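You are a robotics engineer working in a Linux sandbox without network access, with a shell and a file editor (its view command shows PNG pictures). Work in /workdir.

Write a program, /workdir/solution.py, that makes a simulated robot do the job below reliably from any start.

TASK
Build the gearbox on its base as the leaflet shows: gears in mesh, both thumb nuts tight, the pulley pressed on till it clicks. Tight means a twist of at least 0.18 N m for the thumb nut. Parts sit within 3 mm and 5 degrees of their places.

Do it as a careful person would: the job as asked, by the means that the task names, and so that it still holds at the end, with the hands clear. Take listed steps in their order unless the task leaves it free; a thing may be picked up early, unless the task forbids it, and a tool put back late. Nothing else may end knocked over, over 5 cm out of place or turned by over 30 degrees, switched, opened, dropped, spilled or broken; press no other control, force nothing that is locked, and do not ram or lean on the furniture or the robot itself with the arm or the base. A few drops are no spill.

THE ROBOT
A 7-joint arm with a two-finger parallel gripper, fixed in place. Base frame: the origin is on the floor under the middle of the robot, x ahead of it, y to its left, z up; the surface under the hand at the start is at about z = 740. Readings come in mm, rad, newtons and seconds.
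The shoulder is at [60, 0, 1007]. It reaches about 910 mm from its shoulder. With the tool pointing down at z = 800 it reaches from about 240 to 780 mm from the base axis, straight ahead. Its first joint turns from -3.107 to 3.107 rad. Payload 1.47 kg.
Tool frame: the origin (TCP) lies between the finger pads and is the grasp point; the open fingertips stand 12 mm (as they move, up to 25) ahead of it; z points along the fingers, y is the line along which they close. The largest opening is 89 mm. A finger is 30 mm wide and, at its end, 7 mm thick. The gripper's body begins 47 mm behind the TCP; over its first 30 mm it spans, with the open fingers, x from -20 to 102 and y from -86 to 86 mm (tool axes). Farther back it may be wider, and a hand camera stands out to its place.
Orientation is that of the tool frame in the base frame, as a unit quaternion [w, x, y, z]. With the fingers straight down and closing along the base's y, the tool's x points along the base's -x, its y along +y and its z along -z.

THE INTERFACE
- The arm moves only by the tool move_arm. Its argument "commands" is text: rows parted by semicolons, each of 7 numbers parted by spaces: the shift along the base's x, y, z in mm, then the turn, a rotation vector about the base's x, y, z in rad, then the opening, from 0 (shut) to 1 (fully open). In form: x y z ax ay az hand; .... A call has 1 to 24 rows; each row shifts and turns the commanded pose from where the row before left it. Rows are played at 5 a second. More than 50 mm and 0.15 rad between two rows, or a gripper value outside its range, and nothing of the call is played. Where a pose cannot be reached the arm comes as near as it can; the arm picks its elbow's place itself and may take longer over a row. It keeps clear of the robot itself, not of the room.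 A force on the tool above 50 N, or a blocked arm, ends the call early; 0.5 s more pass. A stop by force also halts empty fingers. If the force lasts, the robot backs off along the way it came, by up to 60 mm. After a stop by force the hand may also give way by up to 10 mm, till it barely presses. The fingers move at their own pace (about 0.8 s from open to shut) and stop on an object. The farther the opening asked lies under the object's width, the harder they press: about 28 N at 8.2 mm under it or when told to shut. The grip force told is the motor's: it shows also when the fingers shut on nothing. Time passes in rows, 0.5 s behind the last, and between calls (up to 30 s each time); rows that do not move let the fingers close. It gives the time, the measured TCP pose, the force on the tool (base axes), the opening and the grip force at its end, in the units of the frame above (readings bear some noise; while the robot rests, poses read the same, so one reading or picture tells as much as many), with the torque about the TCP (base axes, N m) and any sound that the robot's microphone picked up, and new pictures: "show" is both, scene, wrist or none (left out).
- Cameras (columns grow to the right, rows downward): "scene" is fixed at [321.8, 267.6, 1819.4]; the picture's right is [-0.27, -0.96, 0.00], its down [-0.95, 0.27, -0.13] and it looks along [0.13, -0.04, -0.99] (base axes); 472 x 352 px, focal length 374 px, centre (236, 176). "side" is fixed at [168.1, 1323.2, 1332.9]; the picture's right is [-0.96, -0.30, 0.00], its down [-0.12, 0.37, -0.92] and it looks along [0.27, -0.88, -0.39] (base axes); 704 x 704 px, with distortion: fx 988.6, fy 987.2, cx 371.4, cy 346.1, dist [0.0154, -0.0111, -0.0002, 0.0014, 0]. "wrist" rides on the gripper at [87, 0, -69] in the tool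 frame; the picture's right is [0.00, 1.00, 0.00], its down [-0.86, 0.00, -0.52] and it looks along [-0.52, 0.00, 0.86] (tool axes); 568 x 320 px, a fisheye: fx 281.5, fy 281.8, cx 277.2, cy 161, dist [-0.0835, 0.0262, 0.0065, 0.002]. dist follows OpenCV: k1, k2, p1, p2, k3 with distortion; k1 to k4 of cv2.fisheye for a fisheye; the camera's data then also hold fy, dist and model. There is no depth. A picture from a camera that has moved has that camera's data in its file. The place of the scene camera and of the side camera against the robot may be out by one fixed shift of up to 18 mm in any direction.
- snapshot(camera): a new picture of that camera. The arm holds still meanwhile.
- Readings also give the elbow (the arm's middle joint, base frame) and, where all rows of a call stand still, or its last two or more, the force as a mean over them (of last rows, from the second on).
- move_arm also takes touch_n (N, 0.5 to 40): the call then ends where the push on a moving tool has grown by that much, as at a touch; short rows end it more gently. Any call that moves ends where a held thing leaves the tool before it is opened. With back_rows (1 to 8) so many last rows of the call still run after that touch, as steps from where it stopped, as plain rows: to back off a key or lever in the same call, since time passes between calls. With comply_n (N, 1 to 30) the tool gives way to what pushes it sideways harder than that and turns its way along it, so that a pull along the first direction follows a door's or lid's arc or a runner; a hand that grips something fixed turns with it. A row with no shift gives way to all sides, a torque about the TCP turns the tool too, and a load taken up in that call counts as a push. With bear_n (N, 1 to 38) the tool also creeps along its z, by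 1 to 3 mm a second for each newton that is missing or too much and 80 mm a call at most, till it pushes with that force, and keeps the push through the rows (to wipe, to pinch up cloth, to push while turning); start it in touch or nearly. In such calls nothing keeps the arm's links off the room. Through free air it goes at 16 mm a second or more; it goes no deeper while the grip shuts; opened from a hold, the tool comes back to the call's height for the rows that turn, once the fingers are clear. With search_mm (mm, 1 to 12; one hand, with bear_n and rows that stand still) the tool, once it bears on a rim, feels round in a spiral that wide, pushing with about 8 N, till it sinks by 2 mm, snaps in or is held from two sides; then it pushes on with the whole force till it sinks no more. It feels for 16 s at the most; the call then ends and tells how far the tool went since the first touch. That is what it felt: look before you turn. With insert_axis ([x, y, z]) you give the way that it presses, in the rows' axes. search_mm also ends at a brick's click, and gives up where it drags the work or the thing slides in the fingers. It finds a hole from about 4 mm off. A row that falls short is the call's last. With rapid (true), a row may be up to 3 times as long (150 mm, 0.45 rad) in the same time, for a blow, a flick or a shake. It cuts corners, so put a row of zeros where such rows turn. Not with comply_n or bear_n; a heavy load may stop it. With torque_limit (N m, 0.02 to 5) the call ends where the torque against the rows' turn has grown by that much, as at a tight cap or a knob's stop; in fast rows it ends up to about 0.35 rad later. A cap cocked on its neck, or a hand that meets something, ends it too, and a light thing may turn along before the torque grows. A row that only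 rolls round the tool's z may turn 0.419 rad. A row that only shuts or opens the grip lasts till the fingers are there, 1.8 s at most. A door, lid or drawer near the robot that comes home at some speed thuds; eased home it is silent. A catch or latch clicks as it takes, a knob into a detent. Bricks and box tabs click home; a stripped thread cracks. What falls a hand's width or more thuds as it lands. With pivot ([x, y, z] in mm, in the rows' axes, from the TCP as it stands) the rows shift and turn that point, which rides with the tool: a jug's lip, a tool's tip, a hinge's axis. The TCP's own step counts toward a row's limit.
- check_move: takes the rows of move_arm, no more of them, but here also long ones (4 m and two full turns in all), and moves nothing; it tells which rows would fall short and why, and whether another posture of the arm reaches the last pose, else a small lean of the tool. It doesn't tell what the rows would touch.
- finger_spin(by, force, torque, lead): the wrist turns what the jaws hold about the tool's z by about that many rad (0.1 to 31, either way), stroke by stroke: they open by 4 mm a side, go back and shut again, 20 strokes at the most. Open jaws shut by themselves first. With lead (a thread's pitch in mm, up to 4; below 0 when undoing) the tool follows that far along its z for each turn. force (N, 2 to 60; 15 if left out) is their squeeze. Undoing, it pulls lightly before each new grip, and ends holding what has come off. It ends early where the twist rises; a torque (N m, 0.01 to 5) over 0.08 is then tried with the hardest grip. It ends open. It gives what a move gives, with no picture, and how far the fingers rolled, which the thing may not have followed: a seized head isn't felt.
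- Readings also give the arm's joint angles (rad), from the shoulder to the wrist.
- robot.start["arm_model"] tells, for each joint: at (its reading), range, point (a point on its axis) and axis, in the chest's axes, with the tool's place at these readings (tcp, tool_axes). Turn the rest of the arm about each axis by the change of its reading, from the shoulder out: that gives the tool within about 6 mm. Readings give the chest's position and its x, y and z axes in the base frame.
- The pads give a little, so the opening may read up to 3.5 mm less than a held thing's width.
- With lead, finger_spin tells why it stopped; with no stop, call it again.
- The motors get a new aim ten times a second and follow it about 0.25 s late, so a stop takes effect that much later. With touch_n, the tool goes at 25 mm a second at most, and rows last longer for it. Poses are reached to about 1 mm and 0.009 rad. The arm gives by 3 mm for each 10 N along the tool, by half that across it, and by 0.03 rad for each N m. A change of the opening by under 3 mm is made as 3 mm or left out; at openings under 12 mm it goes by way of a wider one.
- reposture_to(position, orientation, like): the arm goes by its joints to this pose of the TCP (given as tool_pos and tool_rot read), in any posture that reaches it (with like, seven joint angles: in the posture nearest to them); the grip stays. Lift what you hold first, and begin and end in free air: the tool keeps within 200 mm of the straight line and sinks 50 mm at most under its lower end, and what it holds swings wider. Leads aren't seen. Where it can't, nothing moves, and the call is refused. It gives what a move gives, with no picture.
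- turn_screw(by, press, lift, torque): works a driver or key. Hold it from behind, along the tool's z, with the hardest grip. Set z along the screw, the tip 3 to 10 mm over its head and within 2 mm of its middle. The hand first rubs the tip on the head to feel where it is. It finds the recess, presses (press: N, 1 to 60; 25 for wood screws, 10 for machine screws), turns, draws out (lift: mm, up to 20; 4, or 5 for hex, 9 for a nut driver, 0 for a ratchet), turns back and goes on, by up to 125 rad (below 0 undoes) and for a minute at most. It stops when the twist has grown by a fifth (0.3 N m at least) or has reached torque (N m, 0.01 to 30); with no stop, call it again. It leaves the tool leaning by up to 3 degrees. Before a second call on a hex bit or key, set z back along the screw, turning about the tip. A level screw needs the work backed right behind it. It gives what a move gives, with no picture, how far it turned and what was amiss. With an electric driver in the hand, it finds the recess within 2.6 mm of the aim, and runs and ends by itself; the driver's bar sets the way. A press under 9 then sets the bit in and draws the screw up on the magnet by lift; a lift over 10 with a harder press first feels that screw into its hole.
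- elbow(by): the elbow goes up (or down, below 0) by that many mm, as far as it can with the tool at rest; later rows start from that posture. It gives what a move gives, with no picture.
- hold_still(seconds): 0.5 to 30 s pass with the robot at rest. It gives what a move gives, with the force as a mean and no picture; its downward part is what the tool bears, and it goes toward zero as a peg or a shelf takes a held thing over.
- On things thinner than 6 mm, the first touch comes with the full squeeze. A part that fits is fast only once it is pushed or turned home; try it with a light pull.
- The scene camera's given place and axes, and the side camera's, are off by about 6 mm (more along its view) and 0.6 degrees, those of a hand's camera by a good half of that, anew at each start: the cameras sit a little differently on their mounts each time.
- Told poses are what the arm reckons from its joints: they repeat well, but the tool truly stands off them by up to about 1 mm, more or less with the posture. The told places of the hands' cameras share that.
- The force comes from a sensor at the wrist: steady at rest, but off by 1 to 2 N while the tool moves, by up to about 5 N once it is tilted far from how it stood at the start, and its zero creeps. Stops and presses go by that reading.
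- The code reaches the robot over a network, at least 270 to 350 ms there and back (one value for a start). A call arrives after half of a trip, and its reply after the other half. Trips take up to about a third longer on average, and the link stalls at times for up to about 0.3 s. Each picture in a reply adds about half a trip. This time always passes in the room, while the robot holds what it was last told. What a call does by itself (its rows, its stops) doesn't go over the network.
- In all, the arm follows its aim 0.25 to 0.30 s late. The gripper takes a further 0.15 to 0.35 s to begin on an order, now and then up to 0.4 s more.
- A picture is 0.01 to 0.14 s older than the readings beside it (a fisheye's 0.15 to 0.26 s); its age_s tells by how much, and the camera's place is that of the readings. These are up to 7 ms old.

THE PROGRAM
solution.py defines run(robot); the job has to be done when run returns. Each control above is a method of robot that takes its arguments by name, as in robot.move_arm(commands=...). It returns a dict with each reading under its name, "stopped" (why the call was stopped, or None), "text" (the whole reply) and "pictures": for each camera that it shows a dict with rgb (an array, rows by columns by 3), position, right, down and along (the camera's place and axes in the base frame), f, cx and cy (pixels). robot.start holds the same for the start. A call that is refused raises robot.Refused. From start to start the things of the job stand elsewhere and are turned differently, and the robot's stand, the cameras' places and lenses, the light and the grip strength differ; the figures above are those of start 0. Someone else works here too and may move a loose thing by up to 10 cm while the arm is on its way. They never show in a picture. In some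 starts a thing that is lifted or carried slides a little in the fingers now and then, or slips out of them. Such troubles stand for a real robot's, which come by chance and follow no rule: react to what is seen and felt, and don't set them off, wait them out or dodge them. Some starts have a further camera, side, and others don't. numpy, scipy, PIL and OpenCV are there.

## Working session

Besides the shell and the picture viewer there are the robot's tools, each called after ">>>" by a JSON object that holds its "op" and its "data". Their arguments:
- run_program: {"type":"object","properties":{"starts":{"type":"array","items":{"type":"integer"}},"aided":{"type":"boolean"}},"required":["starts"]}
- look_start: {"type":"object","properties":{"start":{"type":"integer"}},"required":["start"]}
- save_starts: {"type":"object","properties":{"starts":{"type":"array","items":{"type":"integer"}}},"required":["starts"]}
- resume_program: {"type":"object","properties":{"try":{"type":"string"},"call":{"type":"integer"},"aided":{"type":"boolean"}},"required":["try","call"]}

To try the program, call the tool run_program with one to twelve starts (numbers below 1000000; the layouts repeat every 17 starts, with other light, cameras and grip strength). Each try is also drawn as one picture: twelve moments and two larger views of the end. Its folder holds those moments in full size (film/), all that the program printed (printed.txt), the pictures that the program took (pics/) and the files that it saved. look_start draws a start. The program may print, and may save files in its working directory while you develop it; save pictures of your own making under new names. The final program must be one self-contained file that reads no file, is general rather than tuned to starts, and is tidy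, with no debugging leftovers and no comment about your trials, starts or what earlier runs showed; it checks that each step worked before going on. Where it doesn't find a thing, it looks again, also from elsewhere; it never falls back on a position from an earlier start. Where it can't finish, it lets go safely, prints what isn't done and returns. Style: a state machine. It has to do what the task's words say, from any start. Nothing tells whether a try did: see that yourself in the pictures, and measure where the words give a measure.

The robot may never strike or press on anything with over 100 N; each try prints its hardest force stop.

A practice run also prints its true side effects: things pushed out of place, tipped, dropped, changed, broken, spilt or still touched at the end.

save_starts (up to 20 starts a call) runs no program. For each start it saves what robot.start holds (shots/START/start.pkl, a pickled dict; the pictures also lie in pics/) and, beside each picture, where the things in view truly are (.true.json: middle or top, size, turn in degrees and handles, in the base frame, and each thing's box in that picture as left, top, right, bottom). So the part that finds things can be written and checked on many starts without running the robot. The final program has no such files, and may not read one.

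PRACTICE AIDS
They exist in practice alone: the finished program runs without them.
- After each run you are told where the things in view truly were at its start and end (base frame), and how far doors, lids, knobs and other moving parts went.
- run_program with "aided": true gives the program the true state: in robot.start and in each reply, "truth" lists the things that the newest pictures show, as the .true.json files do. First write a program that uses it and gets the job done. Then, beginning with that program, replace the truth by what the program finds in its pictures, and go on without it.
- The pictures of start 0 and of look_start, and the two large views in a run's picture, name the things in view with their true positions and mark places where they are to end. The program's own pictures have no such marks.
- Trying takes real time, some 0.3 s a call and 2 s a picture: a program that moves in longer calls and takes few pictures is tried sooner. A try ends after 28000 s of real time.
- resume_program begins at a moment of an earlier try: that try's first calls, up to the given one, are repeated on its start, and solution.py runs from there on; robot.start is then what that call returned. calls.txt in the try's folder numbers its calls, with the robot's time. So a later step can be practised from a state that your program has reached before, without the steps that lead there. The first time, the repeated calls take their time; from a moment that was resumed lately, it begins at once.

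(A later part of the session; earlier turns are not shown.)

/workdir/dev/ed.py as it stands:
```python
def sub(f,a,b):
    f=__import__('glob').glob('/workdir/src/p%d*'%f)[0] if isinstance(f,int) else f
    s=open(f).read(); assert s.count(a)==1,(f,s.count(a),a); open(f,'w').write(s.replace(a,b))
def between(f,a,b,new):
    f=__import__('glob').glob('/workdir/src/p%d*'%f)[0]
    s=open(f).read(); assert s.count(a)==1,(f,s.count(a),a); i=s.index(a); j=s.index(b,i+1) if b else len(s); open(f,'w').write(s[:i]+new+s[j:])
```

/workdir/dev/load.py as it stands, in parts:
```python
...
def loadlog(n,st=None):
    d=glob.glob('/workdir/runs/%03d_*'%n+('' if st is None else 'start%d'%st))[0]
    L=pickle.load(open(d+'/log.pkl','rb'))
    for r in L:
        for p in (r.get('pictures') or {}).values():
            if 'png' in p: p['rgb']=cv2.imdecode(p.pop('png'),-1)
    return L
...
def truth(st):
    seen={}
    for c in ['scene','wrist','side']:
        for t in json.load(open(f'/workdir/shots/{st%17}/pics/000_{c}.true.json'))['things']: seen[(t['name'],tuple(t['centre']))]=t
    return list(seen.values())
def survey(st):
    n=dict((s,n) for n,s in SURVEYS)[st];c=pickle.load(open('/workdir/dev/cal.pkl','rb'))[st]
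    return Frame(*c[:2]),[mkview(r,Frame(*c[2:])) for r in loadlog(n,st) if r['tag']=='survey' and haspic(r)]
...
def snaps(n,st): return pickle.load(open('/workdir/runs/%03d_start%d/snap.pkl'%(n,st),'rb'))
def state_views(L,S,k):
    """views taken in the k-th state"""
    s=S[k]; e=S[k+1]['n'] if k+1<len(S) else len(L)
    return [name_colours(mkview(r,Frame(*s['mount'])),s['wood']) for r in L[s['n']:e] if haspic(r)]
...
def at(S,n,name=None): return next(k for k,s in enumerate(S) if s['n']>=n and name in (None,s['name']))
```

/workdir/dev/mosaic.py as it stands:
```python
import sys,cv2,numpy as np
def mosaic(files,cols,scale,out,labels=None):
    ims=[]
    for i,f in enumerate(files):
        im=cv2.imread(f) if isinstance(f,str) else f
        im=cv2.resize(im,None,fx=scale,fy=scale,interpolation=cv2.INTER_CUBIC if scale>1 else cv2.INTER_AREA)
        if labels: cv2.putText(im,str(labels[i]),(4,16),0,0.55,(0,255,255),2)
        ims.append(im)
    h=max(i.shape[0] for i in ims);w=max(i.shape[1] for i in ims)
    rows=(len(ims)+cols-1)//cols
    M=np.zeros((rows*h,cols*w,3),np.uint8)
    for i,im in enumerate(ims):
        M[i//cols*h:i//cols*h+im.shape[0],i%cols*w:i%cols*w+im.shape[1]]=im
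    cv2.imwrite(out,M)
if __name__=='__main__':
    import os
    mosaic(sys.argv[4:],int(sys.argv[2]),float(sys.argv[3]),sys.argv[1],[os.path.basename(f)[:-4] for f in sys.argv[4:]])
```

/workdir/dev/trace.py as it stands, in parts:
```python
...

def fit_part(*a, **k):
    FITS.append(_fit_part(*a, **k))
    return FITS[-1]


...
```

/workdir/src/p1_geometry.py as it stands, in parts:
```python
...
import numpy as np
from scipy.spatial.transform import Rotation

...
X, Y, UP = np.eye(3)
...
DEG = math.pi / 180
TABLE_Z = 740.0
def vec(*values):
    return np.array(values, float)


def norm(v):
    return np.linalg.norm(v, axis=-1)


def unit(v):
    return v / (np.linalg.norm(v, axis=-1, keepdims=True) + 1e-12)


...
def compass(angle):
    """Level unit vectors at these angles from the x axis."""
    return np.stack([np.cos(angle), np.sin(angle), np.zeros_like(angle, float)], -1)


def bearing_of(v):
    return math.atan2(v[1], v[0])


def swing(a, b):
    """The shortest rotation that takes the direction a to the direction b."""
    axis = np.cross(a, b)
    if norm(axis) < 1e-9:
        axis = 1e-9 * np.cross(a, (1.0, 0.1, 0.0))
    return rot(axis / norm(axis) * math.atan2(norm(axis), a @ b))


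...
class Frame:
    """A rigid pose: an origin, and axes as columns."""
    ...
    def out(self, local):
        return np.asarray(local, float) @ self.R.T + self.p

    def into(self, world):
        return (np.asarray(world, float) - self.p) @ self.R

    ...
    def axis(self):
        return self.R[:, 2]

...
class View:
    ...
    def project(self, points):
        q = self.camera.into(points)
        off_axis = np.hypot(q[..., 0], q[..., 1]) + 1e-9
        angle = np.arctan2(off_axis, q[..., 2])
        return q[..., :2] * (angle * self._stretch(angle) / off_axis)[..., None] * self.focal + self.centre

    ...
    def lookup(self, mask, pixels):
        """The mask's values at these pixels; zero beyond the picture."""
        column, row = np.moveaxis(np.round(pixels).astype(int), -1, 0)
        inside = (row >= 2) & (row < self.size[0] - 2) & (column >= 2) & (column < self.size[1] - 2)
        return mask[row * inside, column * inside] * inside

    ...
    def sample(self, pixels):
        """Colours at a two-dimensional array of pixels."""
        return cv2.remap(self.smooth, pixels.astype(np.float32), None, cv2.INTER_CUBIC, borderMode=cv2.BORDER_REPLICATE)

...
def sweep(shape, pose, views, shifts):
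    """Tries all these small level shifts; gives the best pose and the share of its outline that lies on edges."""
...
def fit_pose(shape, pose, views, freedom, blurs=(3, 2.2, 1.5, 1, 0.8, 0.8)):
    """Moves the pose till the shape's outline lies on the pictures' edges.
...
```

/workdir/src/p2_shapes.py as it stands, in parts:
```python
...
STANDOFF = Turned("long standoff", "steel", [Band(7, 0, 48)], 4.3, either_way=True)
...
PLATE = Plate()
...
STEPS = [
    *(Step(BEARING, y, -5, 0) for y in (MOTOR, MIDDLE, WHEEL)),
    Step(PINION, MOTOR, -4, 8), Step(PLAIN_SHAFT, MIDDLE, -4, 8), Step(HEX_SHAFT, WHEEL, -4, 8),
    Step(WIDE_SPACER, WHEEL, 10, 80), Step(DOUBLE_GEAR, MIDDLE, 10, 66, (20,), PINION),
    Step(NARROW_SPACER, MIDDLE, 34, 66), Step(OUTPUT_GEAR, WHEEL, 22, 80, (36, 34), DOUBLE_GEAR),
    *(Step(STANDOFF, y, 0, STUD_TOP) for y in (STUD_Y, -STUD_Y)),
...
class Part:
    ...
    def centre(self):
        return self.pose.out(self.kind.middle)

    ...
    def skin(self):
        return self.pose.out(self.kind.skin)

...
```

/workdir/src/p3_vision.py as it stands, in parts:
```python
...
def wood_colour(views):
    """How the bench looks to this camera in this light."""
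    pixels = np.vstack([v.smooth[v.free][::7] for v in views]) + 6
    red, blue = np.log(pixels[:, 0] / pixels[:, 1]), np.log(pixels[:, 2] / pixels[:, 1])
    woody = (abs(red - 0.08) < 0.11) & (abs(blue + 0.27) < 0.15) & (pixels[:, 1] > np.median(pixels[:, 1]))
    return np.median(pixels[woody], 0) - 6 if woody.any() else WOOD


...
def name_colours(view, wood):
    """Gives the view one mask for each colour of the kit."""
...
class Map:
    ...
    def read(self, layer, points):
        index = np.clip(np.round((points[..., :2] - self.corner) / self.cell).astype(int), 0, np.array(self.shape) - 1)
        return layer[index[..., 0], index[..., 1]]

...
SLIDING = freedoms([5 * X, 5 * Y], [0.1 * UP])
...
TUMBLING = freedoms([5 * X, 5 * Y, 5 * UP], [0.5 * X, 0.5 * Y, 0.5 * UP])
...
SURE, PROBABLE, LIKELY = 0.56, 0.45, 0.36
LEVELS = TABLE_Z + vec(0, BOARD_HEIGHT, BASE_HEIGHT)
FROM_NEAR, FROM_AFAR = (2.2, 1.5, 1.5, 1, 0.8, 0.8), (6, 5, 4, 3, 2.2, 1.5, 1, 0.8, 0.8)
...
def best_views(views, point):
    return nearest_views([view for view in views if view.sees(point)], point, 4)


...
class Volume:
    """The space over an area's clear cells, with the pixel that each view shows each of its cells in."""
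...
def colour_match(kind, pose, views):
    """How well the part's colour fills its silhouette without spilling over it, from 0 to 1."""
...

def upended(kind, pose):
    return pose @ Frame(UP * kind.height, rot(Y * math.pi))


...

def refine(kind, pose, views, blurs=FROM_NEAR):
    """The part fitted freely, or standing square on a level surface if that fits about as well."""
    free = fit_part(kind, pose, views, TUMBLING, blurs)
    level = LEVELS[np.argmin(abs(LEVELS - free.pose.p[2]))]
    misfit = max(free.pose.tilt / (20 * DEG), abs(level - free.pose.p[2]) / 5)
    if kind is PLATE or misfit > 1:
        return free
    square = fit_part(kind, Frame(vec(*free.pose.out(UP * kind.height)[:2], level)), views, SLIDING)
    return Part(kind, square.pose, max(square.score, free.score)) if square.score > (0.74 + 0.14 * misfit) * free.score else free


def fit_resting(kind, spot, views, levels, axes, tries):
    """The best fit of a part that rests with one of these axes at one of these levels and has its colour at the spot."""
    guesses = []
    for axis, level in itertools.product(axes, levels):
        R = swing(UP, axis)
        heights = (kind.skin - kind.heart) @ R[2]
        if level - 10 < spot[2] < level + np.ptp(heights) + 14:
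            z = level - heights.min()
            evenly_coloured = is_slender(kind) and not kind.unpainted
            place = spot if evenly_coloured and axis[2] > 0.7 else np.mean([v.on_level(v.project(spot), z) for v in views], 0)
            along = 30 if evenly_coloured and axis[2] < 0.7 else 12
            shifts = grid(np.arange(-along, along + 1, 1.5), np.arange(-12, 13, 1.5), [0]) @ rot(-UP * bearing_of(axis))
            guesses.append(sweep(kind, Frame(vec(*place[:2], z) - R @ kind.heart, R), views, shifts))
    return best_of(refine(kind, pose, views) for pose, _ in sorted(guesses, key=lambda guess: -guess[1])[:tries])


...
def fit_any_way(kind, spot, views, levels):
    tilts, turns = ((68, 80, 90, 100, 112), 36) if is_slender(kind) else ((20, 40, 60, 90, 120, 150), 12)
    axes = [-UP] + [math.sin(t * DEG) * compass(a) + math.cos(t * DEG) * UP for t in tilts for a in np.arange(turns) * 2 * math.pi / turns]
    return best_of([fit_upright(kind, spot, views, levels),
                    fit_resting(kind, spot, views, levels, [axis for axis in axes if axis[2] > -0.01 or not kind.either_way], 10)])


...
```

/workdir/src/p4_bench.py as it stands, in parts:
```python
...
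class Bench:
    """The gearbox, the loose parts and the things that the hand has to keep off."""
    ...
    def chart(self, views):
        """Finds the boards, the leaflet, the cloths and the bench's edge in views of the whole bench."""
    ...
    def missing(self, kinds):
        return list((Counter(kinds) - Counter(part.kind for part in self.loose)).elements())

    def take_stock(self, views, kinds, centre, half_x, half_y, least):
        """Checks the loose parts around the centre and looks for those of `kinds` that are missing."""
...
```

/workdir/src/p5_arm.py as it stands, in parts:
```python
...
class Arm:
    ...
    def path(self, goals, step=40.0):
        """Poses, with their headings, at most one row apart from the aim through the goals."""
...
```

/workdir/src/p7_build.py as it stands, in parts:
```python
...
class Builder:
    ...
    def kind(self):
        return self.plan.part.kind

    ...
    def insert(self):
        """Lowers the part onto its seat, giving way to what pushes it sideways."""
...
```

View /workdir/view/a.png

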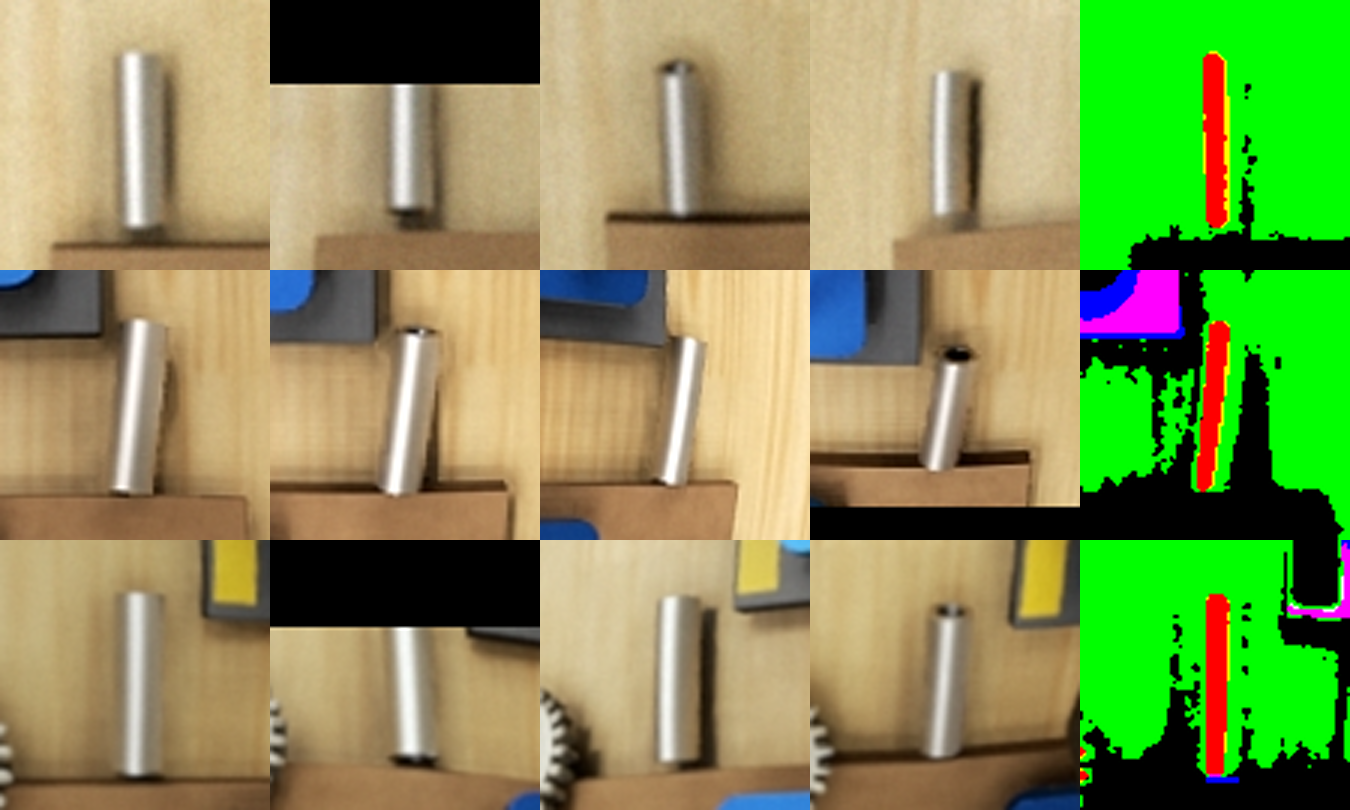

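```bash
cd /workdir && export OMP_NUM_THREADS=1 OPENBLAS_NUM_THREADS=1 && sed -n 1,74p src/p1_geometry.py | grep -v '^$' | head -70; python3 - <<'E'
import sys; sys.path.insert(0,'dev')
from ed import *
between(3,'def fit_part(','def upended','''def mirrors_bench(kind, axis):
    """Lying steel mirrors the bench at its flanks: it shows no outline, only a pale stripe along its back."""
    return kind.colour == "steel" and abs(axis[2]) < 0.6


def gleam(kind, pose, views):
    """How well the views agree with the pale stripe of a lying steel part, up to 1."""
    radius = max(kind.bands, key=lambda band: band.high - band.low).radius
    along, across = np.meshgrid(np.arange(-9, kind.height + 9.1, 1.5), np.linspace(-1.6, 1.6, 13) * radius)
    stripe = np.clip(0.5 + np.minimum(along, kind.height - along) / 2, 0, 1) * np.exp(-(across / (0.62 * radius)) ** 2)
    total, count = 0.0, 0.1
    for view in views:
        side, level = (unit(np.cross(pose.axis, towards)) for towards in (view.camera.p - pose.p, UP))
        back = pose.p + 0.8 * radius * unit(np.cross(side + level, pose.axis))
        pixels = view.project(back + along[..., None] * pose.axis + across[..., None] * side)
        seen = view.lookup(view.free, pixels)
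        if seen.mean() > 0.4:
            expected, found = (unit(values[seen] - values[seen].mean()) for values in (stripe, view.sample(pixels).min(-1)))
            total, count = total + seen.mean() * expected @ found, count + seen.mean()
    return total / count


def fit_gleam(kind, pose, views, freedom):
    def moved(amount):
        return pose.moved(*np.split(freedom @ amount, 2), pose.out(kind.middle))

    size = freedom.shape[1]
    fit = minimize(lambda amount: 0.002 * amount @ amount - gleam(kind, moved(amount), views), np.zeros(size), method="Nelder-Mead",
                   options=dict(initial_simplex=0.3 * np.eye(size + 1, size, -1), xatol=0.02, fatol=1e-3, maxfev=250))
    return moved(fit.x), max(-fit.fun, 0) ** 3


def fit_part(kind, pose, views, freedom, blurs=FROM_NEAR):
    """The part fitted from a first guess, scored by its shape and its colour."""
    pose, shape = fit_gleam(kind, pose, views, freedom) if mirrors_bench(kind, pose.axis) else fit_pose(kind, pose, views, freedom, blurs)
    part = Part(kind, upended(kind, pose) if kind.either_way and pose.axis[2] < 0 else pose)
    sunk = part.skin[:, 2].min() < TABLE_Z - 4
    part.score = shape / kind.clarity * (0.3 + 0.7 * colour_match(kind, pose, views)) / (1 + sunk)
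    return part


''')
between(3,'def refine(','def fit_resting','''def refine(kind, pose, views, blurs=FROM_NEAR):
    """The part fitted freely, or resting square on a level surface if that fits about as well."""
    free = fit_part(kind, pose, views, TUMBLING, blurs)
    lying = len(kind.bands) == 1 and free.pose.tilt > 1
    level = LEVELS[np.argmin(abs(LEVELS - (underside := free.centre[2] - kind.radius if lying else free.pose.p[2])))]
    misfit = max(abs(free.pose.tilt - lying * math.pi / 2) / (20 * DEG), abs(level - underside) / 5)
    if kind is PLATE or misfit > 1:
        return free
    if lying:
        flat = Frame(vec(*free.centre[:2], level + kind.radius), swing(UP, unit(free.pose.axis * (1, 1, 0)))) @ Frame(-kind.middle)
    else:
        flat = Frame(vec(*free.pose.out(UP * kind.height)[:2], level))
    square = fit_part(kind, flat, views, SLIDING)
    return Part(kind, square.pose, max(square.score, free.score)) if square.score > (0.74 + 0.14 * misfit) * free.score else free


''')
sub(3,'''            guesses.append(sweep(kind, Frame(vec(*place[:2], z) - R @ kind.heart, R), views, shifts))''','''            pose = Frame(vec(*place[:2], z) - R @ kind.heart, R)
            if mirrors_bench(kind, axis):
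                slid = [pose.moved(axis * shift) for shift in (-18, -6, 6, 18)]
                guesses.append(max(((pose, gleam(kind, pose, views)) for pose in slid), key=lambda guess: guess[1]))
            else:
                guesses.append(sweep(kind, pose, views, shifts))''')
sub(1,'from scipy.spatial','from scipy.optimize import minimize\nfrom scipy.spatial')
E
cat > /tmp/a.py <<'E'
exec(open('/workdir/dev/load.py').read())
for n,st,c,yaw in ((17,4,(456,51,747),91),(17,5,(638.5,-5,747),84),(17,0,(521,48,747),90),(15,0,(521,48,747),90)):
    L=loadlog(n,st);S=snaps(n,st)
    for k in [k for k,s in enumerate(S) if s['name']=='survey'][:3]:
        V=state_views(L,S,k)
        if not V: continue
        near=best_views(V,vec(*c));ax=compass(yaw*DEG)
        P=Frame(vec(*c)-24*ax,swing(UP,ax))
        t=time.time()
        f=fit_part(STANDOFF,P,near,TUMBLING);r=refine(STANDOFF,P,near);t1=time.time()
        a=fit_any_way(STANDOFF,vec(*c)+(0,12,3),near,LEVELS)
        print(n,st,k,'%.2f'%gleam(STANDOFF,P,near),*[f"{p.centre-c} T{p.pose.tilt/DEG:.0f} y{bearing_of(p.pose.axis)/DEG%180:.0f} {p.score:.2f}" for p in (f,r,a)],'%.1f %.1f'%(t1-t,time.time()-t1))
E
python3 /tmp/a.py
```

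```text
"""Builds the gearbox of the leaflet with the wrist camera and the wrist force sensor.
Lengths are in mm, angles in rad, forces in N. A tool pose is a TCP position, a heading (the
compass direction of the camera side of the hand) and a pitch (0 with the fingers straight down).
"""
import contextlib
import itertools
import math
from collections import Counter
from dataclasses import dataclass, field
from enum import Enum, auto
from functools import cached_property, lru_cache
import cv2
import numpy as np
from scipy.spatial.transform import Rotation
# ---------------------------------------------------------------- geometry
X, Y, UP = np.eye(3)
ORIGIN = np.zeros(3)
DEG = math.pi / 180
TABLE_Z = 740.0
def vec(*values):
    return np.array(values, float)
def norm(v):
    return np.linalg.norm(v, axis=-1)
def unit(v):
    return v / (np.linalg.norm(v, axis=-1, keepdims=True) + 1e-12)
def dot(a, b):
    return np.sum(a * b, -1)
def rot(rotation_vector):
    return Rotation.from_rotvec(rotation_vector).as_matrix()
def rotvec(matrix):
    return Rotation.from_matrix(matrix).as_rotvec()
def wrap(angle, period=2 * math.pi):
    return (angle + period / 2) % period - period / 2
def compass(angle):
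    """Level unit vectors at these angles from the x axis."""
    return np.stack([np.cos(angle), np.sin(angle), np.zeros_like(angle, float)], -1)
def bearing_of(v):
    return math.atan2(v[1], v[0])
def swing(a, b):
    """The shortest rotation that takes the direction a to the direction b."""
    axis = np.cross(a, b)
    if norm(axis) < 1e-9:
        axis = 1e-9 * np.cross(a, (1.0, 0.1, 0.0))
    return rot(axis / norm(axis) * math.atan2(norm(axis), a @ b))
def disc(radius):
    return cv2.getStructuringElement(cv2.MORPH_ELLIPSE, (2 * round(radius) + 1,) * 2)
17 4 1 0.72 [-0.24 -0.8   1.35] T87 y90 0.37 [-0.49 -1.02  0.  ] T90 y91 0.37 [-0.5  -1.02  0.  ] T90 y91 0.36 0.6 6.3
17 4 120 0.72 [-0.1  -0.72  1.79] T87 y90 0.38 [-0.35 -1.34  0.  ] T90 y91 0.38 [-0.34 -1.23  0.  ] T90 y91 0.38 0.6 7.5
17 4 124 0.76 [ 0.15 -0.98  1.22] T89 y91 0.43 [ 0.07 -1.31  0.  ] T90 y91 0.43 [ 0.09 -1.26  0.  ] T90 y91 0.43 0.4 7.0
17 5 1 0.79 [-0.46 -0.56  1.14] T89 y84 0.40 [-0.23 -1.02  0.  ] T90 y84 0.40 [-0.25 -0.97  0.  ] T90 y84 0.40 0.4 5.6
17 5 124 0.66 [-2.3  -0.61  1.19] T89 y84 0.42 [-2.12 -1.07  0.  ] T90 y84 0.42 [-2.12 -1.12  0.  ] T90 y84 0.42 0.5 6.1
17 5 128 0.63 [-2.31 -0.07  1.38] T89 y84 0.42 [-2.15 -0.25  0.  ] T90 y83 0.42 [-2.11 -0.17  0.  ] T90 y83 0.41 0.4 5.7
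17 0 1 0.75 [-0.82 -1.08  0.79] T89 y90 0.42 [-0.87 -1.41  0.  ] T90 y91 0.42 [-0.86 -1.35  0.  ] T90 y91 0.42 0.4 5.3
17 0 117 0.71 [-0.51 -1.23  1.52] T89 y90 0.36 [-0.8  -1.21  0.  ] T90 y91 0.36 [-0.76 -1.43  0.  ] T90 y91 0.36 0.5 5.3
17 0 119 0.75 [-0.78 -1.12  1.14] T90 y90 0.40 [-0.81 -1.42  0.  ] T90 y90 0.40 [-0.78 -1.44  0.  ] T90 y90 0.40 0.5 6.1
15 0 1 0.68 [-1.14 -1.33  1.17] T89 y90 0.37 [-1.26 -1.61  0.  ] T90 y91 0.37 [-1.27 -1.58  0.  ] T90 y91 0.37 0.6 5.4
15 0 154 0.70 [-0.73 -1.6   2.06] T90 y91 0.37 [-0.79 -1.34  0.  ] T90 y91 0.37 [-0.8  -1.37  0.  ] T90 y91 0.37 0.5 4.3
15 0 156 0.74 [-0.97 -1.03  1.08] T89 y90 0.40 [-0.89 -1.06  0.  ] T90 y90 0.40 [-0.91 -1.01  0.  ] T90 y90 0.40 0.5 5.7
```

```bash
cd /workdir && export OMP_NUM_THREADS=1 OPENBLAS_NUM_THREADS=1 && cat > /tmp/b.py <<'E'
exec(open('/workdir/dev/load.py').read())
np.set_printoptions(precision=2,suppress=True,linewidth=220)
for n,st,c,yaw in ((17,4,(456,51,747),91),(17,5,(638.5,-5,747),84),(17,0,(521,48,747),90)):
    L=loadlog(n,st);S=snaps(n,st)
    V=state_views(L,S,1)
    near=best_views(V,vec(*c));ax=compass(yaw*DEG)
    pose=Frame(vec(*c)-24*ax,swing(UP,ax));radius=7
    along, across = np.meshgrid(np.arange(-8, 56.1, 2), np.linspace(-12, 12, 17))
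    for view in near[:1]+near[2:]:
        side, level = (unit(np.cross(pose.axis, towards)) for towards in (view.camera.p - pose.p, UP))
        back = pose.p + 0.8 * radius * unit(np.cross(side + level, pose.axis))
        C = view.sample(view.project(back + along[..., None] * pose.axis + across[..., None] * side))
        pale=C.min(-1)/(C.max(-1)+30)
        print(st,(100*pale[:,8:-8].mean(1)).astype(int),(100*pale[6:11].mean(0)).astype(int)[np.r_[0:8,25:33]])
E
python3 /tmp/b.py
```

```text
4 [57 56 57 57 56 58 73 85 87 81 72 65 61 54 42 44 50] [44 29 39 53 76 79 79 79 80 80 77 65 58 59 60 61]
4 [56 56 56 56 55 54 63 78 84 82 73 63 56 49 43 42 44] [44 40 26 55 73 76 76 76 76 76 75 67 52 52 54 55]
4 [56 58 59 60 61 65 76 84 85 79 68 59 53 48 40 24 26] [47 49 55 70 78 79 79 78 79 77 69 63 62 62 62 62]
5 [45 45 45 46 47 55 74 84 83 74 65 61 56 42 34 38 41] [37 37 37 31 65 73 74 74 77 77 77 62 48 49 50 51]
5 [43 43 41 42 45 51 67 83 88 84 73 63 56 54 54 56 56] [40 40 42 42 74 79 79 79 80 80 76 57 51 52 54 54]
5 [49 48 47 49 49 55 69 81 83 75 64 57 50 42 39 42 43] [42 43 49 64 73 75 75 75 75 75 63 28  6 39 41 41]
0 [44 45 47 47 49 58 74 84 84 75 64 59 53 46 45 46 47] [40 41 23 64 75 75 75 75 78 78 69 48 46 48 49 49]
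0 [57 57 58 58 58 62 79 86 84 74 63 56 50 45 28 21 31] [43 44 41 44 69 76 76 76 79 79 77 67 62 63 63 64]
0 [42 44 45 46 49 61 77 84 80 69 61 56 48 44 43 44 45] [39 40 40 64 74 73 73 73 74 73 67 50 52 47 44 45]
```

```bash
cd /workdir && export OMP_NUM_THREADS=1 OPENBLAS_NUM_THREADS=1 && python3 - <<'E'
import sys; sys.path.insert(0,'dev')
from ed import *
between(3,'def gleam(','def fit_gleam','''def gleam(kind, pose, views):
    """How well the views agree with the pale stripe of a lying steel part, up to 1."""
    radius = max(kind.bands, key=lambda band: band.high - band.low).radius
    along, across = np.arange(-9, kind.height + 9.1, 1.5)[:, None], np.linspace(-1.5, 1.5, 11) * radius
    stripe = np.clip(0.5 + np.minimum(along, kind.height - along) / 3, 0, 1) * np.exp(-(across / (0.52 * radius)) ** 2)
    total, count = 0.0, 0.1
    for view in views:
        eye, sky = unit(np.array([pose.into(view.camera.p), pose.R[2]]) * (1, 1, 0))
        patch = 0.8 * radius * unit(eye + sky) + along[..., None] * UP + across[:, None] * vec(-eye[1], eye[0], 0)
        pixels = view.project(pose.out(patch))
        seen = view.lookup(view.free, pixels)
        if (share := seen.mean()) > 0.4:
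            red, _, blue = view.sample(pixels)[seen].T
            pale = np.minimum(red, blue) / (np.maximum(red, blue) + 30)
            expected, found = (unit(values - values.mean()) for values in (stripe[seen], np.maximum(pale, np.median(pale))))
            total, count = total + share * expected @ found, count + share
    return total / count


''')
sub(3,"gleam(kind, pose, views)) for pose in slid)","gleam(kind, pose, views[:2])) for pose in slid)")
sub(3,"(-18, -6, 6, 18)","(-14, 0, 14)")
E
python3 /tmp/a.py
```

```text
17 4 1 0.93 [-0.01 -0.91  0.93] T90 y91 0.75 [-0.14 -0.96  0.  ] T90 y91 0.75 [-0.16 -0.95  0.  ] T90 y91 0.75 0.4 4.5
17 4 120 0.92 [ 0.22 -1.05  1.11] T90 y91 0.76 [ 0.02 -1.17  0.  ] T90 y91 0.76 [-0.02 -1.2   0.  ] T90 y91 0.76 0.5 4.6
17 4 124 0.93 [ 0.4  -1.01  0.87] T90 y91 0.76 [ 0.33 -1.12  0.  ] T90 y91 0.76 [ 0.3  -1.19  0.  ] T90 y91 0.77 0.4 4.1
17 5 1 0.94 [-0.37 -0.48  1.36] T90 y84 0.67 [-0.11 -0.62  0.  ] T90 y83 0.67 [-0.11 -0.68  0.  ] T90 y83 0.67 0.4 4.1
17 5 124 0.79 [-2.07 -0.7   1.29] T90 y83 0.66 [-1.89 -0.86  0.  ] T90 y83 0.66 [-1.87 -0.84  0.  ] T90 y83 0.66 0.5 4.5
17 5 128 0.77 [-2.05 -0.3   1.09] T89 y83 0.69 [-1.94 -0.22  0.  ] T90 y83 0.69 [-1.93 -0.18  0.  ] T90 y83 0.69 0.5 4.1
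17 0 1 0.90 [-0.72 -1.3   0.97] T89 y90 0.69 [-0.62 -1.45  0.  ] T90 y90 0.69 [-0.65 -1.45  0.  ] T90 y90 0.69 0.4 3.7
17 0 117 0.89 [-0.31 -1.1   1.58] T90 y90 0.69 [-0.49 -1.24  0.  ] T90 y91 0.69 [-0.51 -1.26  0.  ] T90 y91 0.69 0.4 3.9
17 0 119 0.91 [-0.44 -1.35  0.91] T90 y90 0.71 [-0.51 -1.46  0.  ] T90 y90 0.71 [-0.56 -1.46  0.  ] T90 y90 0.72 0.5 3.3
15 0 1 0.87 [-0.92 -1.32  1.29] T90 y90 0.74 [-0.99 -1.39  0.  ] T90 y91 0.74 [-1.   -1.38  0.  ] T90 y91 0.74 0.3 3.6
15 0 154 0.88 [-0.46 -1.4   2.19] T90 y90 0.71 [-0.62 -1.38  0.  ] T90 y91 0.71 [-0.56 -1.37  0.  ] T90 y91 0.71 0.4 3.8
15 0 156 0.91 [-0.67 -1.19  1.17] T89 y90 0.73 [-0.69 -1.18  0.  ] T90 y91 0.73 [-0.67 -1.22  0.  ] T90 y91 0.74 0.4 3.4
```

```bash
cd /workdir && export OMP_NUM_THREADS=1 OPENBLAS_NUM_THREADS=1 && cat > dev/det1.py <<'E'
from load import *
from multiprocessing import Pool
KINDS=[s.kind for s in STEPS]
def job(a):
    n,st=a
    cv2.setNumThreads(1)
    if n<15:
        b,V=survey(st);w=wood_colour(V)
        for v in V: name_colours(v,w)
    else:
        L=loadlog(n,st);S=snaps(n,st);k=at(S,0,'survey');V=state_views(L,S,k);b=Frame(*S[k]['base']);del L
    t=time.time();o=[]
    B=Bench(b);B.chart(V);t1=time.time()
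    B.take_stock(V,KINDS,b.p,330,560,LIKELY);T=truth(st);t2=time.time()
    for p in B.loose:
        m=sorted([x for x in T if x['name']==p.kind.name],key=lambda x:norm(p.centre-x['centre']))
        e=norm(p.centre-m[0]['centre']) if m else 0; tl=round(p.pose.tilt/DEG)
        if p.score<.5 or e>2.5 or tl>3: o.append(p.kind.name[:9]+' %.2f'%p.score+(f' ERR{e:.0f}' if e>2.5 else '')+(f" T{tl}/{m[0]['tilt'] if m else '?'}" if tl>3 or m and m[0]['tilt']>3 else ''))
    miss=B.missing(KINDS);N=len(B.loose)
    if 'ghost' in sys.argv:
        B.take_stock(V,KINDS+list(dict.fromkeys(KINDS)),b.p,330,560,.28)
        o.append('GHOSTS '+' '.join(f"{p.kind.name}:{p.score:.2f}T{p.pose.tilt/DEG:.0f}@{np.round(p.centre-b.p)}" for p in B.loose[N:]))
    return f'{n}/{st} t={t1-t:.0f}+{t2-t1:.0f} MISSING {[k.name for k in miss]} '+', '.join(o)
if __name__=='__main__':
    A=[tuple(map(int,a.split('/'))) for a in sys.argv[1:] if '/' in a]
    for r in Pool(2).imap(job,A): print(r,flush=True)
E
cd dev; ls ../runs | tail -30 | tr '\n' ' '; time python3 det1.py 17/0 17/3 17/4 17/5 15/0 15/7 ghost
```

```text
005_start8 005_start9 006_start16 007_start16 008_start16 009_start16 010_start16 011_start16 012_start16 013_start16 014_start0 015_start0 015_start11 015_start7 016_start1 016_start10 016_start12 016_start13 016_start14 016_start2 016_start3 016_start4 016_start5 016_start6 016_start8 016_start9 017_start0 017_start3 017_start4 017_start5 17/0 t=4+115 MISSING ['long standoff'] thumb nut 0.45, double ge 0.54 T21/21, hex shaft 0.46, GHOSTS narrow spacer:0.45T69@[-40. -20. -14.] pulley:0.36T36@[-361. -221.   16.]
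17/3 t=4+20 MISSING [] flange be 0.61 T39/36, thumb nut 0.56 T59/?, GHOSTS double gear:0.44T83@[241. 215.   6.] pulley:0.29T64@[-231.  -63.   -8.]
17/4 t=4+140 MISSING ['long standoff'] flange be 0.50, thumb nut 0.47, hex shaft 0.46, long stan 0.49, GHOSTS narrow spacer:0.45T74@[-39.  27. -13.] pulley:0.38T38@[-362. -212.   15.]
17/5 t=4+42 MISSING ['long standoff'] thumb nut 0.74 T52/?, thumb nut 0.73 T49/?, GHOSTS double gear:0.33T77@[ -99. -444.   32.] pulley:0.39T38@[-363. -169.   17.]
Still running in the background as job /tmp/bash_jobs.1000/b2bb73694496 (pid 4545).
```

```bash
kill -- -$(cat /tmp/bash_jobs.1000/b2bb73694496/pid); cd /workdir && export OMP_NUM_THREADS=1 OPENBLAS_NUM_THREADS=1 && cat > /tmp/c.py <<'E'
exec(open('/workdir/dev/load.py').read())
n,st=map(int,sys.argv[1].split('/'))
L=loadlog(n,st);S=snaps(n,st);k=at(S,0,'survey');V=state_views(L,S,k);b=Frame(*S[k]['base']);del L
B=Bench(b);B.chart(V)
_f=fit_any_way
def fit_any_way(kind,spot,views,levels):
    t=time.time();r=_f(kind,spot,views,levels);print(kind.name,np.round(spot-b.p),len(levels),'%.1fs'%(time.time()-t),r and '%.2f'%r.score);return r
_s=Volume.spots
def spots(self,c,size):
    r=_s(self,c,size)
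    if c=='steel': print(c,size,[tuple(np.round(x-b.p).astype(int).tolist()) for x in r[:16]])
    return r
Volume.spots=spots
B.take_stock(V,[s.kind for s in STEPS],b.p,330,560,LIKELY)
print(B.edge-b.p[:2])
ims=[]
for v in V[::2]:
    im=np.clip(v.image,0,255).astype(np.uint8)[...,::-1].copy(); im[v.unexplained['steel']]=(255,0,255); im[v.unexplained['gold']]=(0,255,0); ims.append(im)
mosaic(ims,3,.8,'/workdir/view/a.png')
E
timeout 400 python3 /tmp/c.py 17/4
```

```text
output gear [-120. -380.  -18.] 3 1.7s 0.51
output gear [ -48. -320.   86.] 3 0.0s None
flange bearing [ -3. 187.  -2.] 3 2.6s 0.57
flange bearing [-45. 367. -14.] 3 1.6s 0.56
flange bearing [ 69. 382. -14.] 3 1.4s 0.50
flange bearing [ -6. 355.  82.] 3 0.0s None
flange bearing [-48. 151.  82.] 3 0.0s None
flange bearing [  3. 388.  70.] 3 0.0s None
wide spacer [  45. -374.  -14.] 3 0.6s 0.55
wide spacer [ -18. -344.   78.] 3 0.0s None
wide spacer [  45. -323.   82.] 3 0.0s None
wide spacer [  45. -344.   46.] 3 0.0s None
wide spacer [ -27. -386.   86.] 3 0.0s None
pinion shaft [-66. 298. -10.] 3 3.5s 0.32
pinion shaft [ 57. 310.  10.] 3 5.2s 0.51
pinion shaft [  0. 307.  -6.] 3 4.9s 0.26
pinion shaft [-36. 310.  62.] 3 0.3s 0.16
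pinion shaft [-30. 280.  50.] 3 1.0s 0.12
pinion shaft [ -9. 274.  86.] 3 0.1s 0.09
thumb nut [-66. 298. -10.] 3 1.7s 0.50
thumb nut [ 57. 310.  10.] 3 1.7s 0.25
thumb nut [  0. 307.  -6.] 3 2.0s 0.47
thumb nut [-36. 310.  62.] 3 0.0s None
thumb nut [-33. 280.  50.] 3 0.0s None
thumb nut [ -9. 274.  86.] 3 0.0s None
thumb nut [-84. 334.  74.] 3 0.0s None
double gear [-105. -203.   -2.] 3 1.4s 0.52
double gear [-102. -449.   70.] 3 0.0s None
double gear [-198. -488.  -10.] 3 0.7s 0.13
double gear [ 108. -482.  -18.] 3 1.0s 0.19
double gear [ -15. -482.  -18.] 3 0.7s 0.22
double gear [  33. -479.  -18.] 3 1.0s 0.19
hex shaft [ 0.  1. -2.] 12 7.8s 0.16
hex shaft [  0. -38.  -2.] 12 5.8s 0.16
hex shaft [ 0. 37. -2.] 12 5.1s 0.18
hex shaft [ -15. -212.    6.] 3 5.2s 0.14
hex shaft [ -15. -248.    6.] 3 5.4s 0.14
hex shaft [ -18. -290.    2.] 3 6.6s 0.15
steel 10.8 [(285, -419, 82), (279, -416, 86), (300, -422, 74), (-249, -452, 18), (126, -461, -18), (6, -461, -18), (-330, -116, 86), (-33, -461, -18), (-102, -461, -18), (90, -461, -18), (144, -458, -10), (48, -458, -14), (57, -176, 42), (69, -458, -14), (-129, -134, -10), (57, -461, -18)]
steel 12.6 [(288, -422, 78), (300, -425, 74), (-330, -119, 86), (-249, -452, 14), (123, -461, -14), (6, -461, -14), (-30, -461, -14), (-105, -461, -18), (93, -437, 82), (147, -461, -14), (177, -452, 22), (-84, -452, 14), (87, -461, -14), (45, -458, -10), (66, -461, -18), (-216, -461, -14)]
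steel 10.8 [(285, -419, 82), (279, -416, 86), (300, -422, 74), (-249, -452, 18), (126, -461, -18), (6, -461, -18), (-330, -116, 86), (-33, -461, -18), (-102, -461, -18), (90, -461, -18), (144, -458, -10), (48, -458, -14), (57, -176, 42), (69, -458, -14), (-129, -134, -10), (57, -461, -18)]
plain shaft [ 285. -419.   82.] 3 0.1s 0.24
plain shaft [ 279. -416.   86.] 3 0.0s None
plain shaft [ 300. -422.   74.] 3 0.1s 0.12
plain shaft [-249. -452.   18.] 3 3.9s 0.08
plain shaft [ 126. -461.  -18.] 3 3.4s 0.16
plain shaft [   6. -461.  -18.] 3 3.7s 0.15
steel 12.6 [(288, -422, 78), (300, -425, 74), (-330, -119, 86), (-249, -452, 14), (123, -461, -14), (6, -461, -14), (-30, -461, -14), (-105, -461, -18), (93, -437, 82), (147, -461, -14), (177, -452, 22), (-84, -452, 14), (87, -461, -14), (45, -458, -10), (66, -461, -18), (-216, -461, -14)]
long standoff [ 288. -422.   78.] 3 0.0s None
long standoff [ 300. -425.   74.] 3 0.0s None
long standoff [-330. -119.   86.] 3 0.0s None
long standoff [-249. -452.   14.] 3 3.1s 0.12
long standoff [ 123. -461.  -14.] 3 3.3s 0.14
long standoff [   6. -461.  -14.] 3 4.0s 0.09
long standoff [ -30. -461.  -14.] 3 3.1s 0.17
[[-420. -540.]
 [-420.  560.]
 [ 420.  560.]
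 [ 420. -540.]]bash: kill: (-4545) - No such process
```

View /workdir/view/a.png

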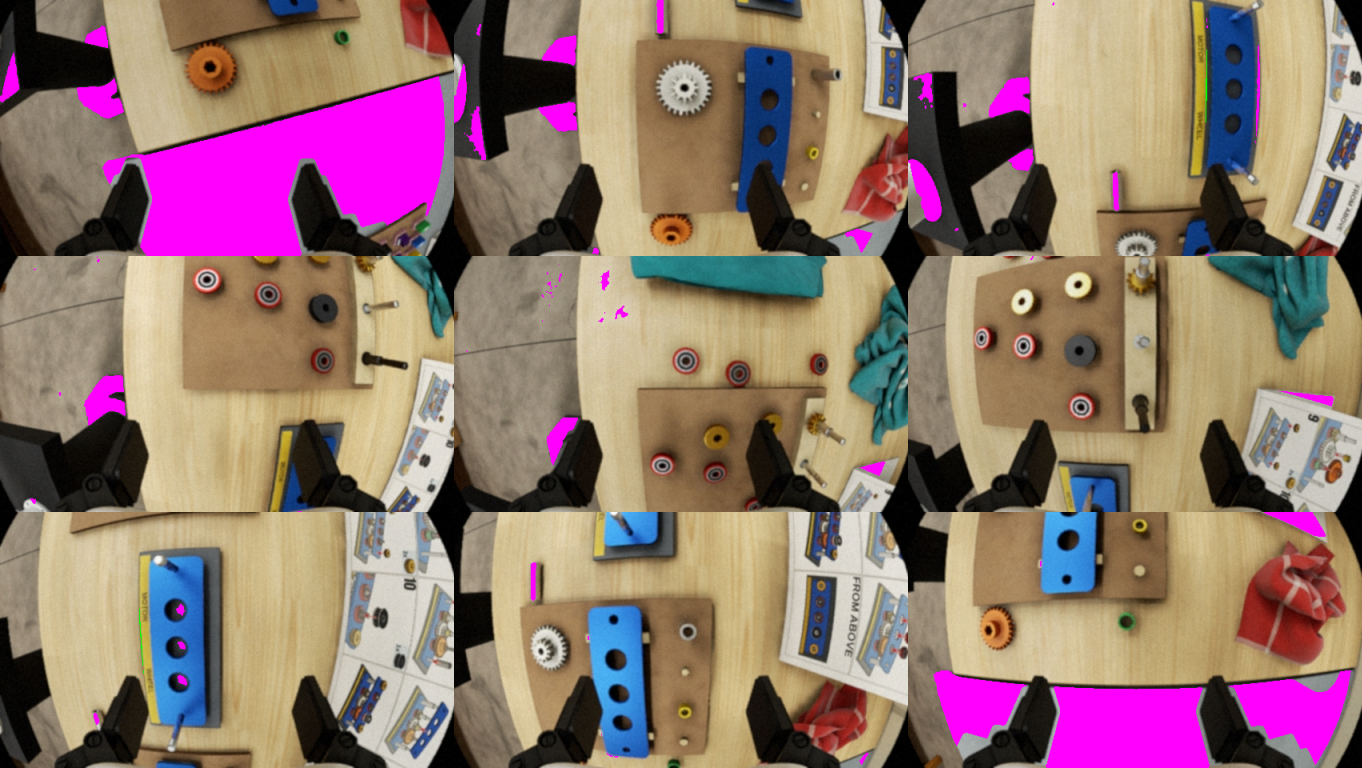

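```bash
cd /workdir && cat /tmp/bash_jobs.1000/b2bb73694496/stdout | tail -2; for s in 0 4 5; do echo == $s; grep -E " (align|verify|approach) " runs/017_start$s/trace.txt | sed 's/  */ /g' | awk '{printf "%s ", $4; for(i=5;i<=NF;i++) if($i ~ /\/0\.[0-9]+|^s0|\/T/) printf "%s ", $i; if($4=="verify") print ""}' | sed 's/\/T0\/z[0-9.]*//g; s/[-0-9.]*\]-\?[0-9]*\//\//g'; done; python3 - <<'E'
exec(open('/workdir/dev/load.py').read())
L=loadlog(17,3)
for i in list(range(251,262))+list(range(322,328)):
    r=L[i];print(i,r['call'],{k:v for k,v in r['kw'].items() if k not in('commands','show')},r['tool_pos'],r['opening'],r['contact_force'],r['torque'][2],r.get('heard'),r['stopped'],r['joint angles'][6])
print(L[259]['text'])
E
```

```text
15/0 t=3+85 MISSING ['long standoff'] double ge 0.60 T21/21, GHOSTS narrow spacer:0.47T72@[-39. -20. -14.] double gear:0.28T77@[-194. -457.   19.] pulley:0.38T37@[-362.  -45.   15.]
15/7 t=4+45 MISSING [] double ge 0.49, GHOSTS narrow spacer:0.40T90@[-38. -21. -15.] long standoff:0.29T5@[-239.  131.   -1.]
== 0
approach 0.63/T8/z751.3 0.73 align /0.73 /0.56 /0.26 verify s0.82 
approach 0.59/T11/z751.6 0.69 align /0.81 /0.75 /0.35 verify s0.78 
approach 0.62/T10/z751.9 0.70 align /0.83 /0.73 /0.35 verify s0.79 
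approach 0.76 0.73 align /0.85 /0.32 /0.29 verify s0.49 
approach 0.59/T1/z753.1 0.53 align /0.82 /0.49 /0.23 verify s0.76 
approach 0.58 0.52 align /0.81 /0.64 /0.33 verify s0.57 
approach 0.64/T1/z739.7 0.64 align /0.74 /0.45 /0.21 verify s0.46 
approach 0.52/T21/z749.7 0.52/T21/z749.7 align /0.81 /0.40 /0.10 verify s0.34 
approach 0.72/T2/z751.4 0.70 align /0.81 /0.51 /0.35 verify s0.43 
approach 0.55/T1/z740.5 0.54 align /0.80 /0.47 /0.41 verify s0.45 
approach 0.70/T1/z750.4 0.67 align /0.82 /0.18 /0.09 verify s0.52 
== 4
approach 0.51/T14/z751.1 0.60 align /0.71 /0.48 /0.20 verify s0.76 
approach 0.48/T7/z749.4 0.58 align /0.76 /0.73 /0.40 verify s0.72 
approach 0.48/T15/z750.8 0.55 align /0.80 /0.73 /0.35 verify s0.75 
approach 0.64 0.56 align /0.75 /0.27 /0.11 verify s0.31 
approach 0.56 0.46 align /0.76 /0.31 /0.32 verify s0.61 
approach 0.55 0.48 align /0.76 /0.35 /0.28 verify s0.55 
approach 0.22/T4/z738.5 0.22 approach 0.56/T2/z740.1 0.57 align /0.70 /0.45 /0.43 verify s0.46 
approach 0.56 0.55 align /0.82 /0.41 /0.11 verify s0.38 
approach 0.65/T3/z752.1 0.61 align /0.77 /0.42 /0.17 verify s0.34 
approach 0.53/T1/z740.9 0.51 align /0.73 /0.40 /0.13 verify s0.49 
approach 0.55/T1/z751.1 0.54 align /0.77 /0.24 /0.08 verify s0.58 
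== 5
approach 0.70/T12/z752.3 0.80 align /0.71 /0.50 /0.20 verify s0.77 
approach 0.71/T10/z752.4 0.76 align /0.81 /0.79 /0.30 verify s0.90 
approach 0.34/T2/z751.8 0.35 approach 0.67/T12/z752.1 0.78 align /0.83 /0.79 /0.37 verify s0.88 
approach 0.76 0.75 align /0.84 /0.27 /0.19 verify s0.55 
approach 0.68 0.61 align /0.85 /0.19 /0.13 verify s0.60 
approach 0.72 0.61 align /0.85 /0.66 /0.34 verify s0.64 
approach 0.74/T1/z740.7 0.73 align /0.84 /0.59 /0.27 verify s0.48 
approach 0.62 0.60 align /0.88 /0.48 /0.12 verify s0.50 
approach 0.79/T1/z751.7 0.74 align /0.86 /0.39 /0.26 verify s0.47 
approach 0.67/T1/z751.8 0.64 align /0.87 /0.49 /0.13 verify s0.46 
approach 0.69 0.68 align /0.81 /0.22 /0.14 verify s0.62 
251 move_arm {} [635.3, 200.8, 877.9] 38.0 [0.5, -0.4, 0.7] 0.01 None None -1.138
252 move_arm {'touch_n': 5} [635.3, 200.9, 852.9] 38.0 [0.9, -0.3, 1.0] 0.01 None None -1.131
253 finger_spin {'by': 12.566370614359172, 'force': 25, 'torque': 0.25, 'lead': 1.25} [634.7, 200.9, 851.0] 42.1 [0.9, -1.1, 0.6] 0.0 None None 1.806
254 move_arm {'touch_n': 5} [635.3, 201.0, 852.9] 42.1 [0.5, -0.7, 0.6] 0.0 None None -1.114
255 finger_spin {'by': 12.566370614359172, 'force': 25, 'torque': 0.25, 'lead': 1.25} [634.5, 200.4, 850.6] 42.1 [0.6, -0.8, 0.7] 0.0 None None 1.817
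256 move_arm {'touch_n': 5} [633.6, 200.7, 852.9] 42.1 [0.2, -0.8, 0.5] 0.0 None None -1.101
257 finger_spin {'by': 12.566370614359172, 'force': 25, 'torque': 0.25, 'lead': 1.25} [634.9, 200.5, 851.3] 42.1 [0.4, -0.6, 1.0] -0.01 None None 1.808
258 move_arm {'touch_n': 5} [634.8, 200.7, 853.5] 42.1 [0.6, -0.7, 1.2] -0.02 None None -1.094
259 finger_spin {'by': 12.566370614359172, 'force': 25, 'torque': 0.25, 'lead': 1.25} [634.6, 201.3, 855.4] 0.0 [0.3, -0.7, 1.1] -0.01 None the grip shut on nothing -0.773
260 move_arm {} [634.6, 201.3, 872.2] 0.0 [0.4, -0.9, 1.2] -0.02 None None -0.778
261 move_arm {} [634.6, 201.3, 872.0] 88.9 [0.5, -0.8, 1.0] -0.02 None None -0.778
322 move_arm {} [634.7, 82.0, 881.0] 14.0 [0.7, -0.6, 0.7] -0.02 None None -1.306
323 move_arm {'touch_n': 3} [634.6, 82.2, 866.0] 14.0 [0.8, -0.8, 1.0] -0.01 None None -1.3
324 move_arm {'bear_n': 14} [636.0, 82.2, 865.6] 14.3 [-4.0, -1.2, 13.9] -0.01 None None -1.3
325 move_arm {'bear_n': 20} [636.2, 82.1, 864.6] 15.1 [-6.4, -1.8, 19.5] -0.01 snap None -1.299
326 move_arm {} [635.5, 82.1, 864.7] 14.0 [0.5, -1.1, 1.4] -0.02 None stopped in row 1: the held thing left the tool; the commanded pose is now the measured one -1.3
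327 move_arm {} [635.5, 82.1, 864.7] 22.1 [0.6, -0.9, 0.9] -0.02 None None -1.3
time: 957.9
tool_pos: [634.6, 201.3, 855.4]
tool_rot: [-0.001, 0.819, 0.573, -0.001]
contact_force: [0.3, -0.7, 1.1]
mean force: [0.51, -0.78, 1.8]
torque: [0.12, 0.06, -0.01]
opening: 0.0
finger_force: 21.7
joint angles: [0.113, 0.597, 0.281, 1.566, -0.183, 1.009, -0.773]
elbow: [263.1, 38.1, 1221.0]
chest position: [-0.0, -0.1, 1007.0]
chest axes: [[1.0, 0.0, 0.0], [0.0, 1.0, 0.0], [0.0, 0.0, 1.0]]
fingers rolled: 0.175
strokes: 1
stopped: the grip shut on nothing
```

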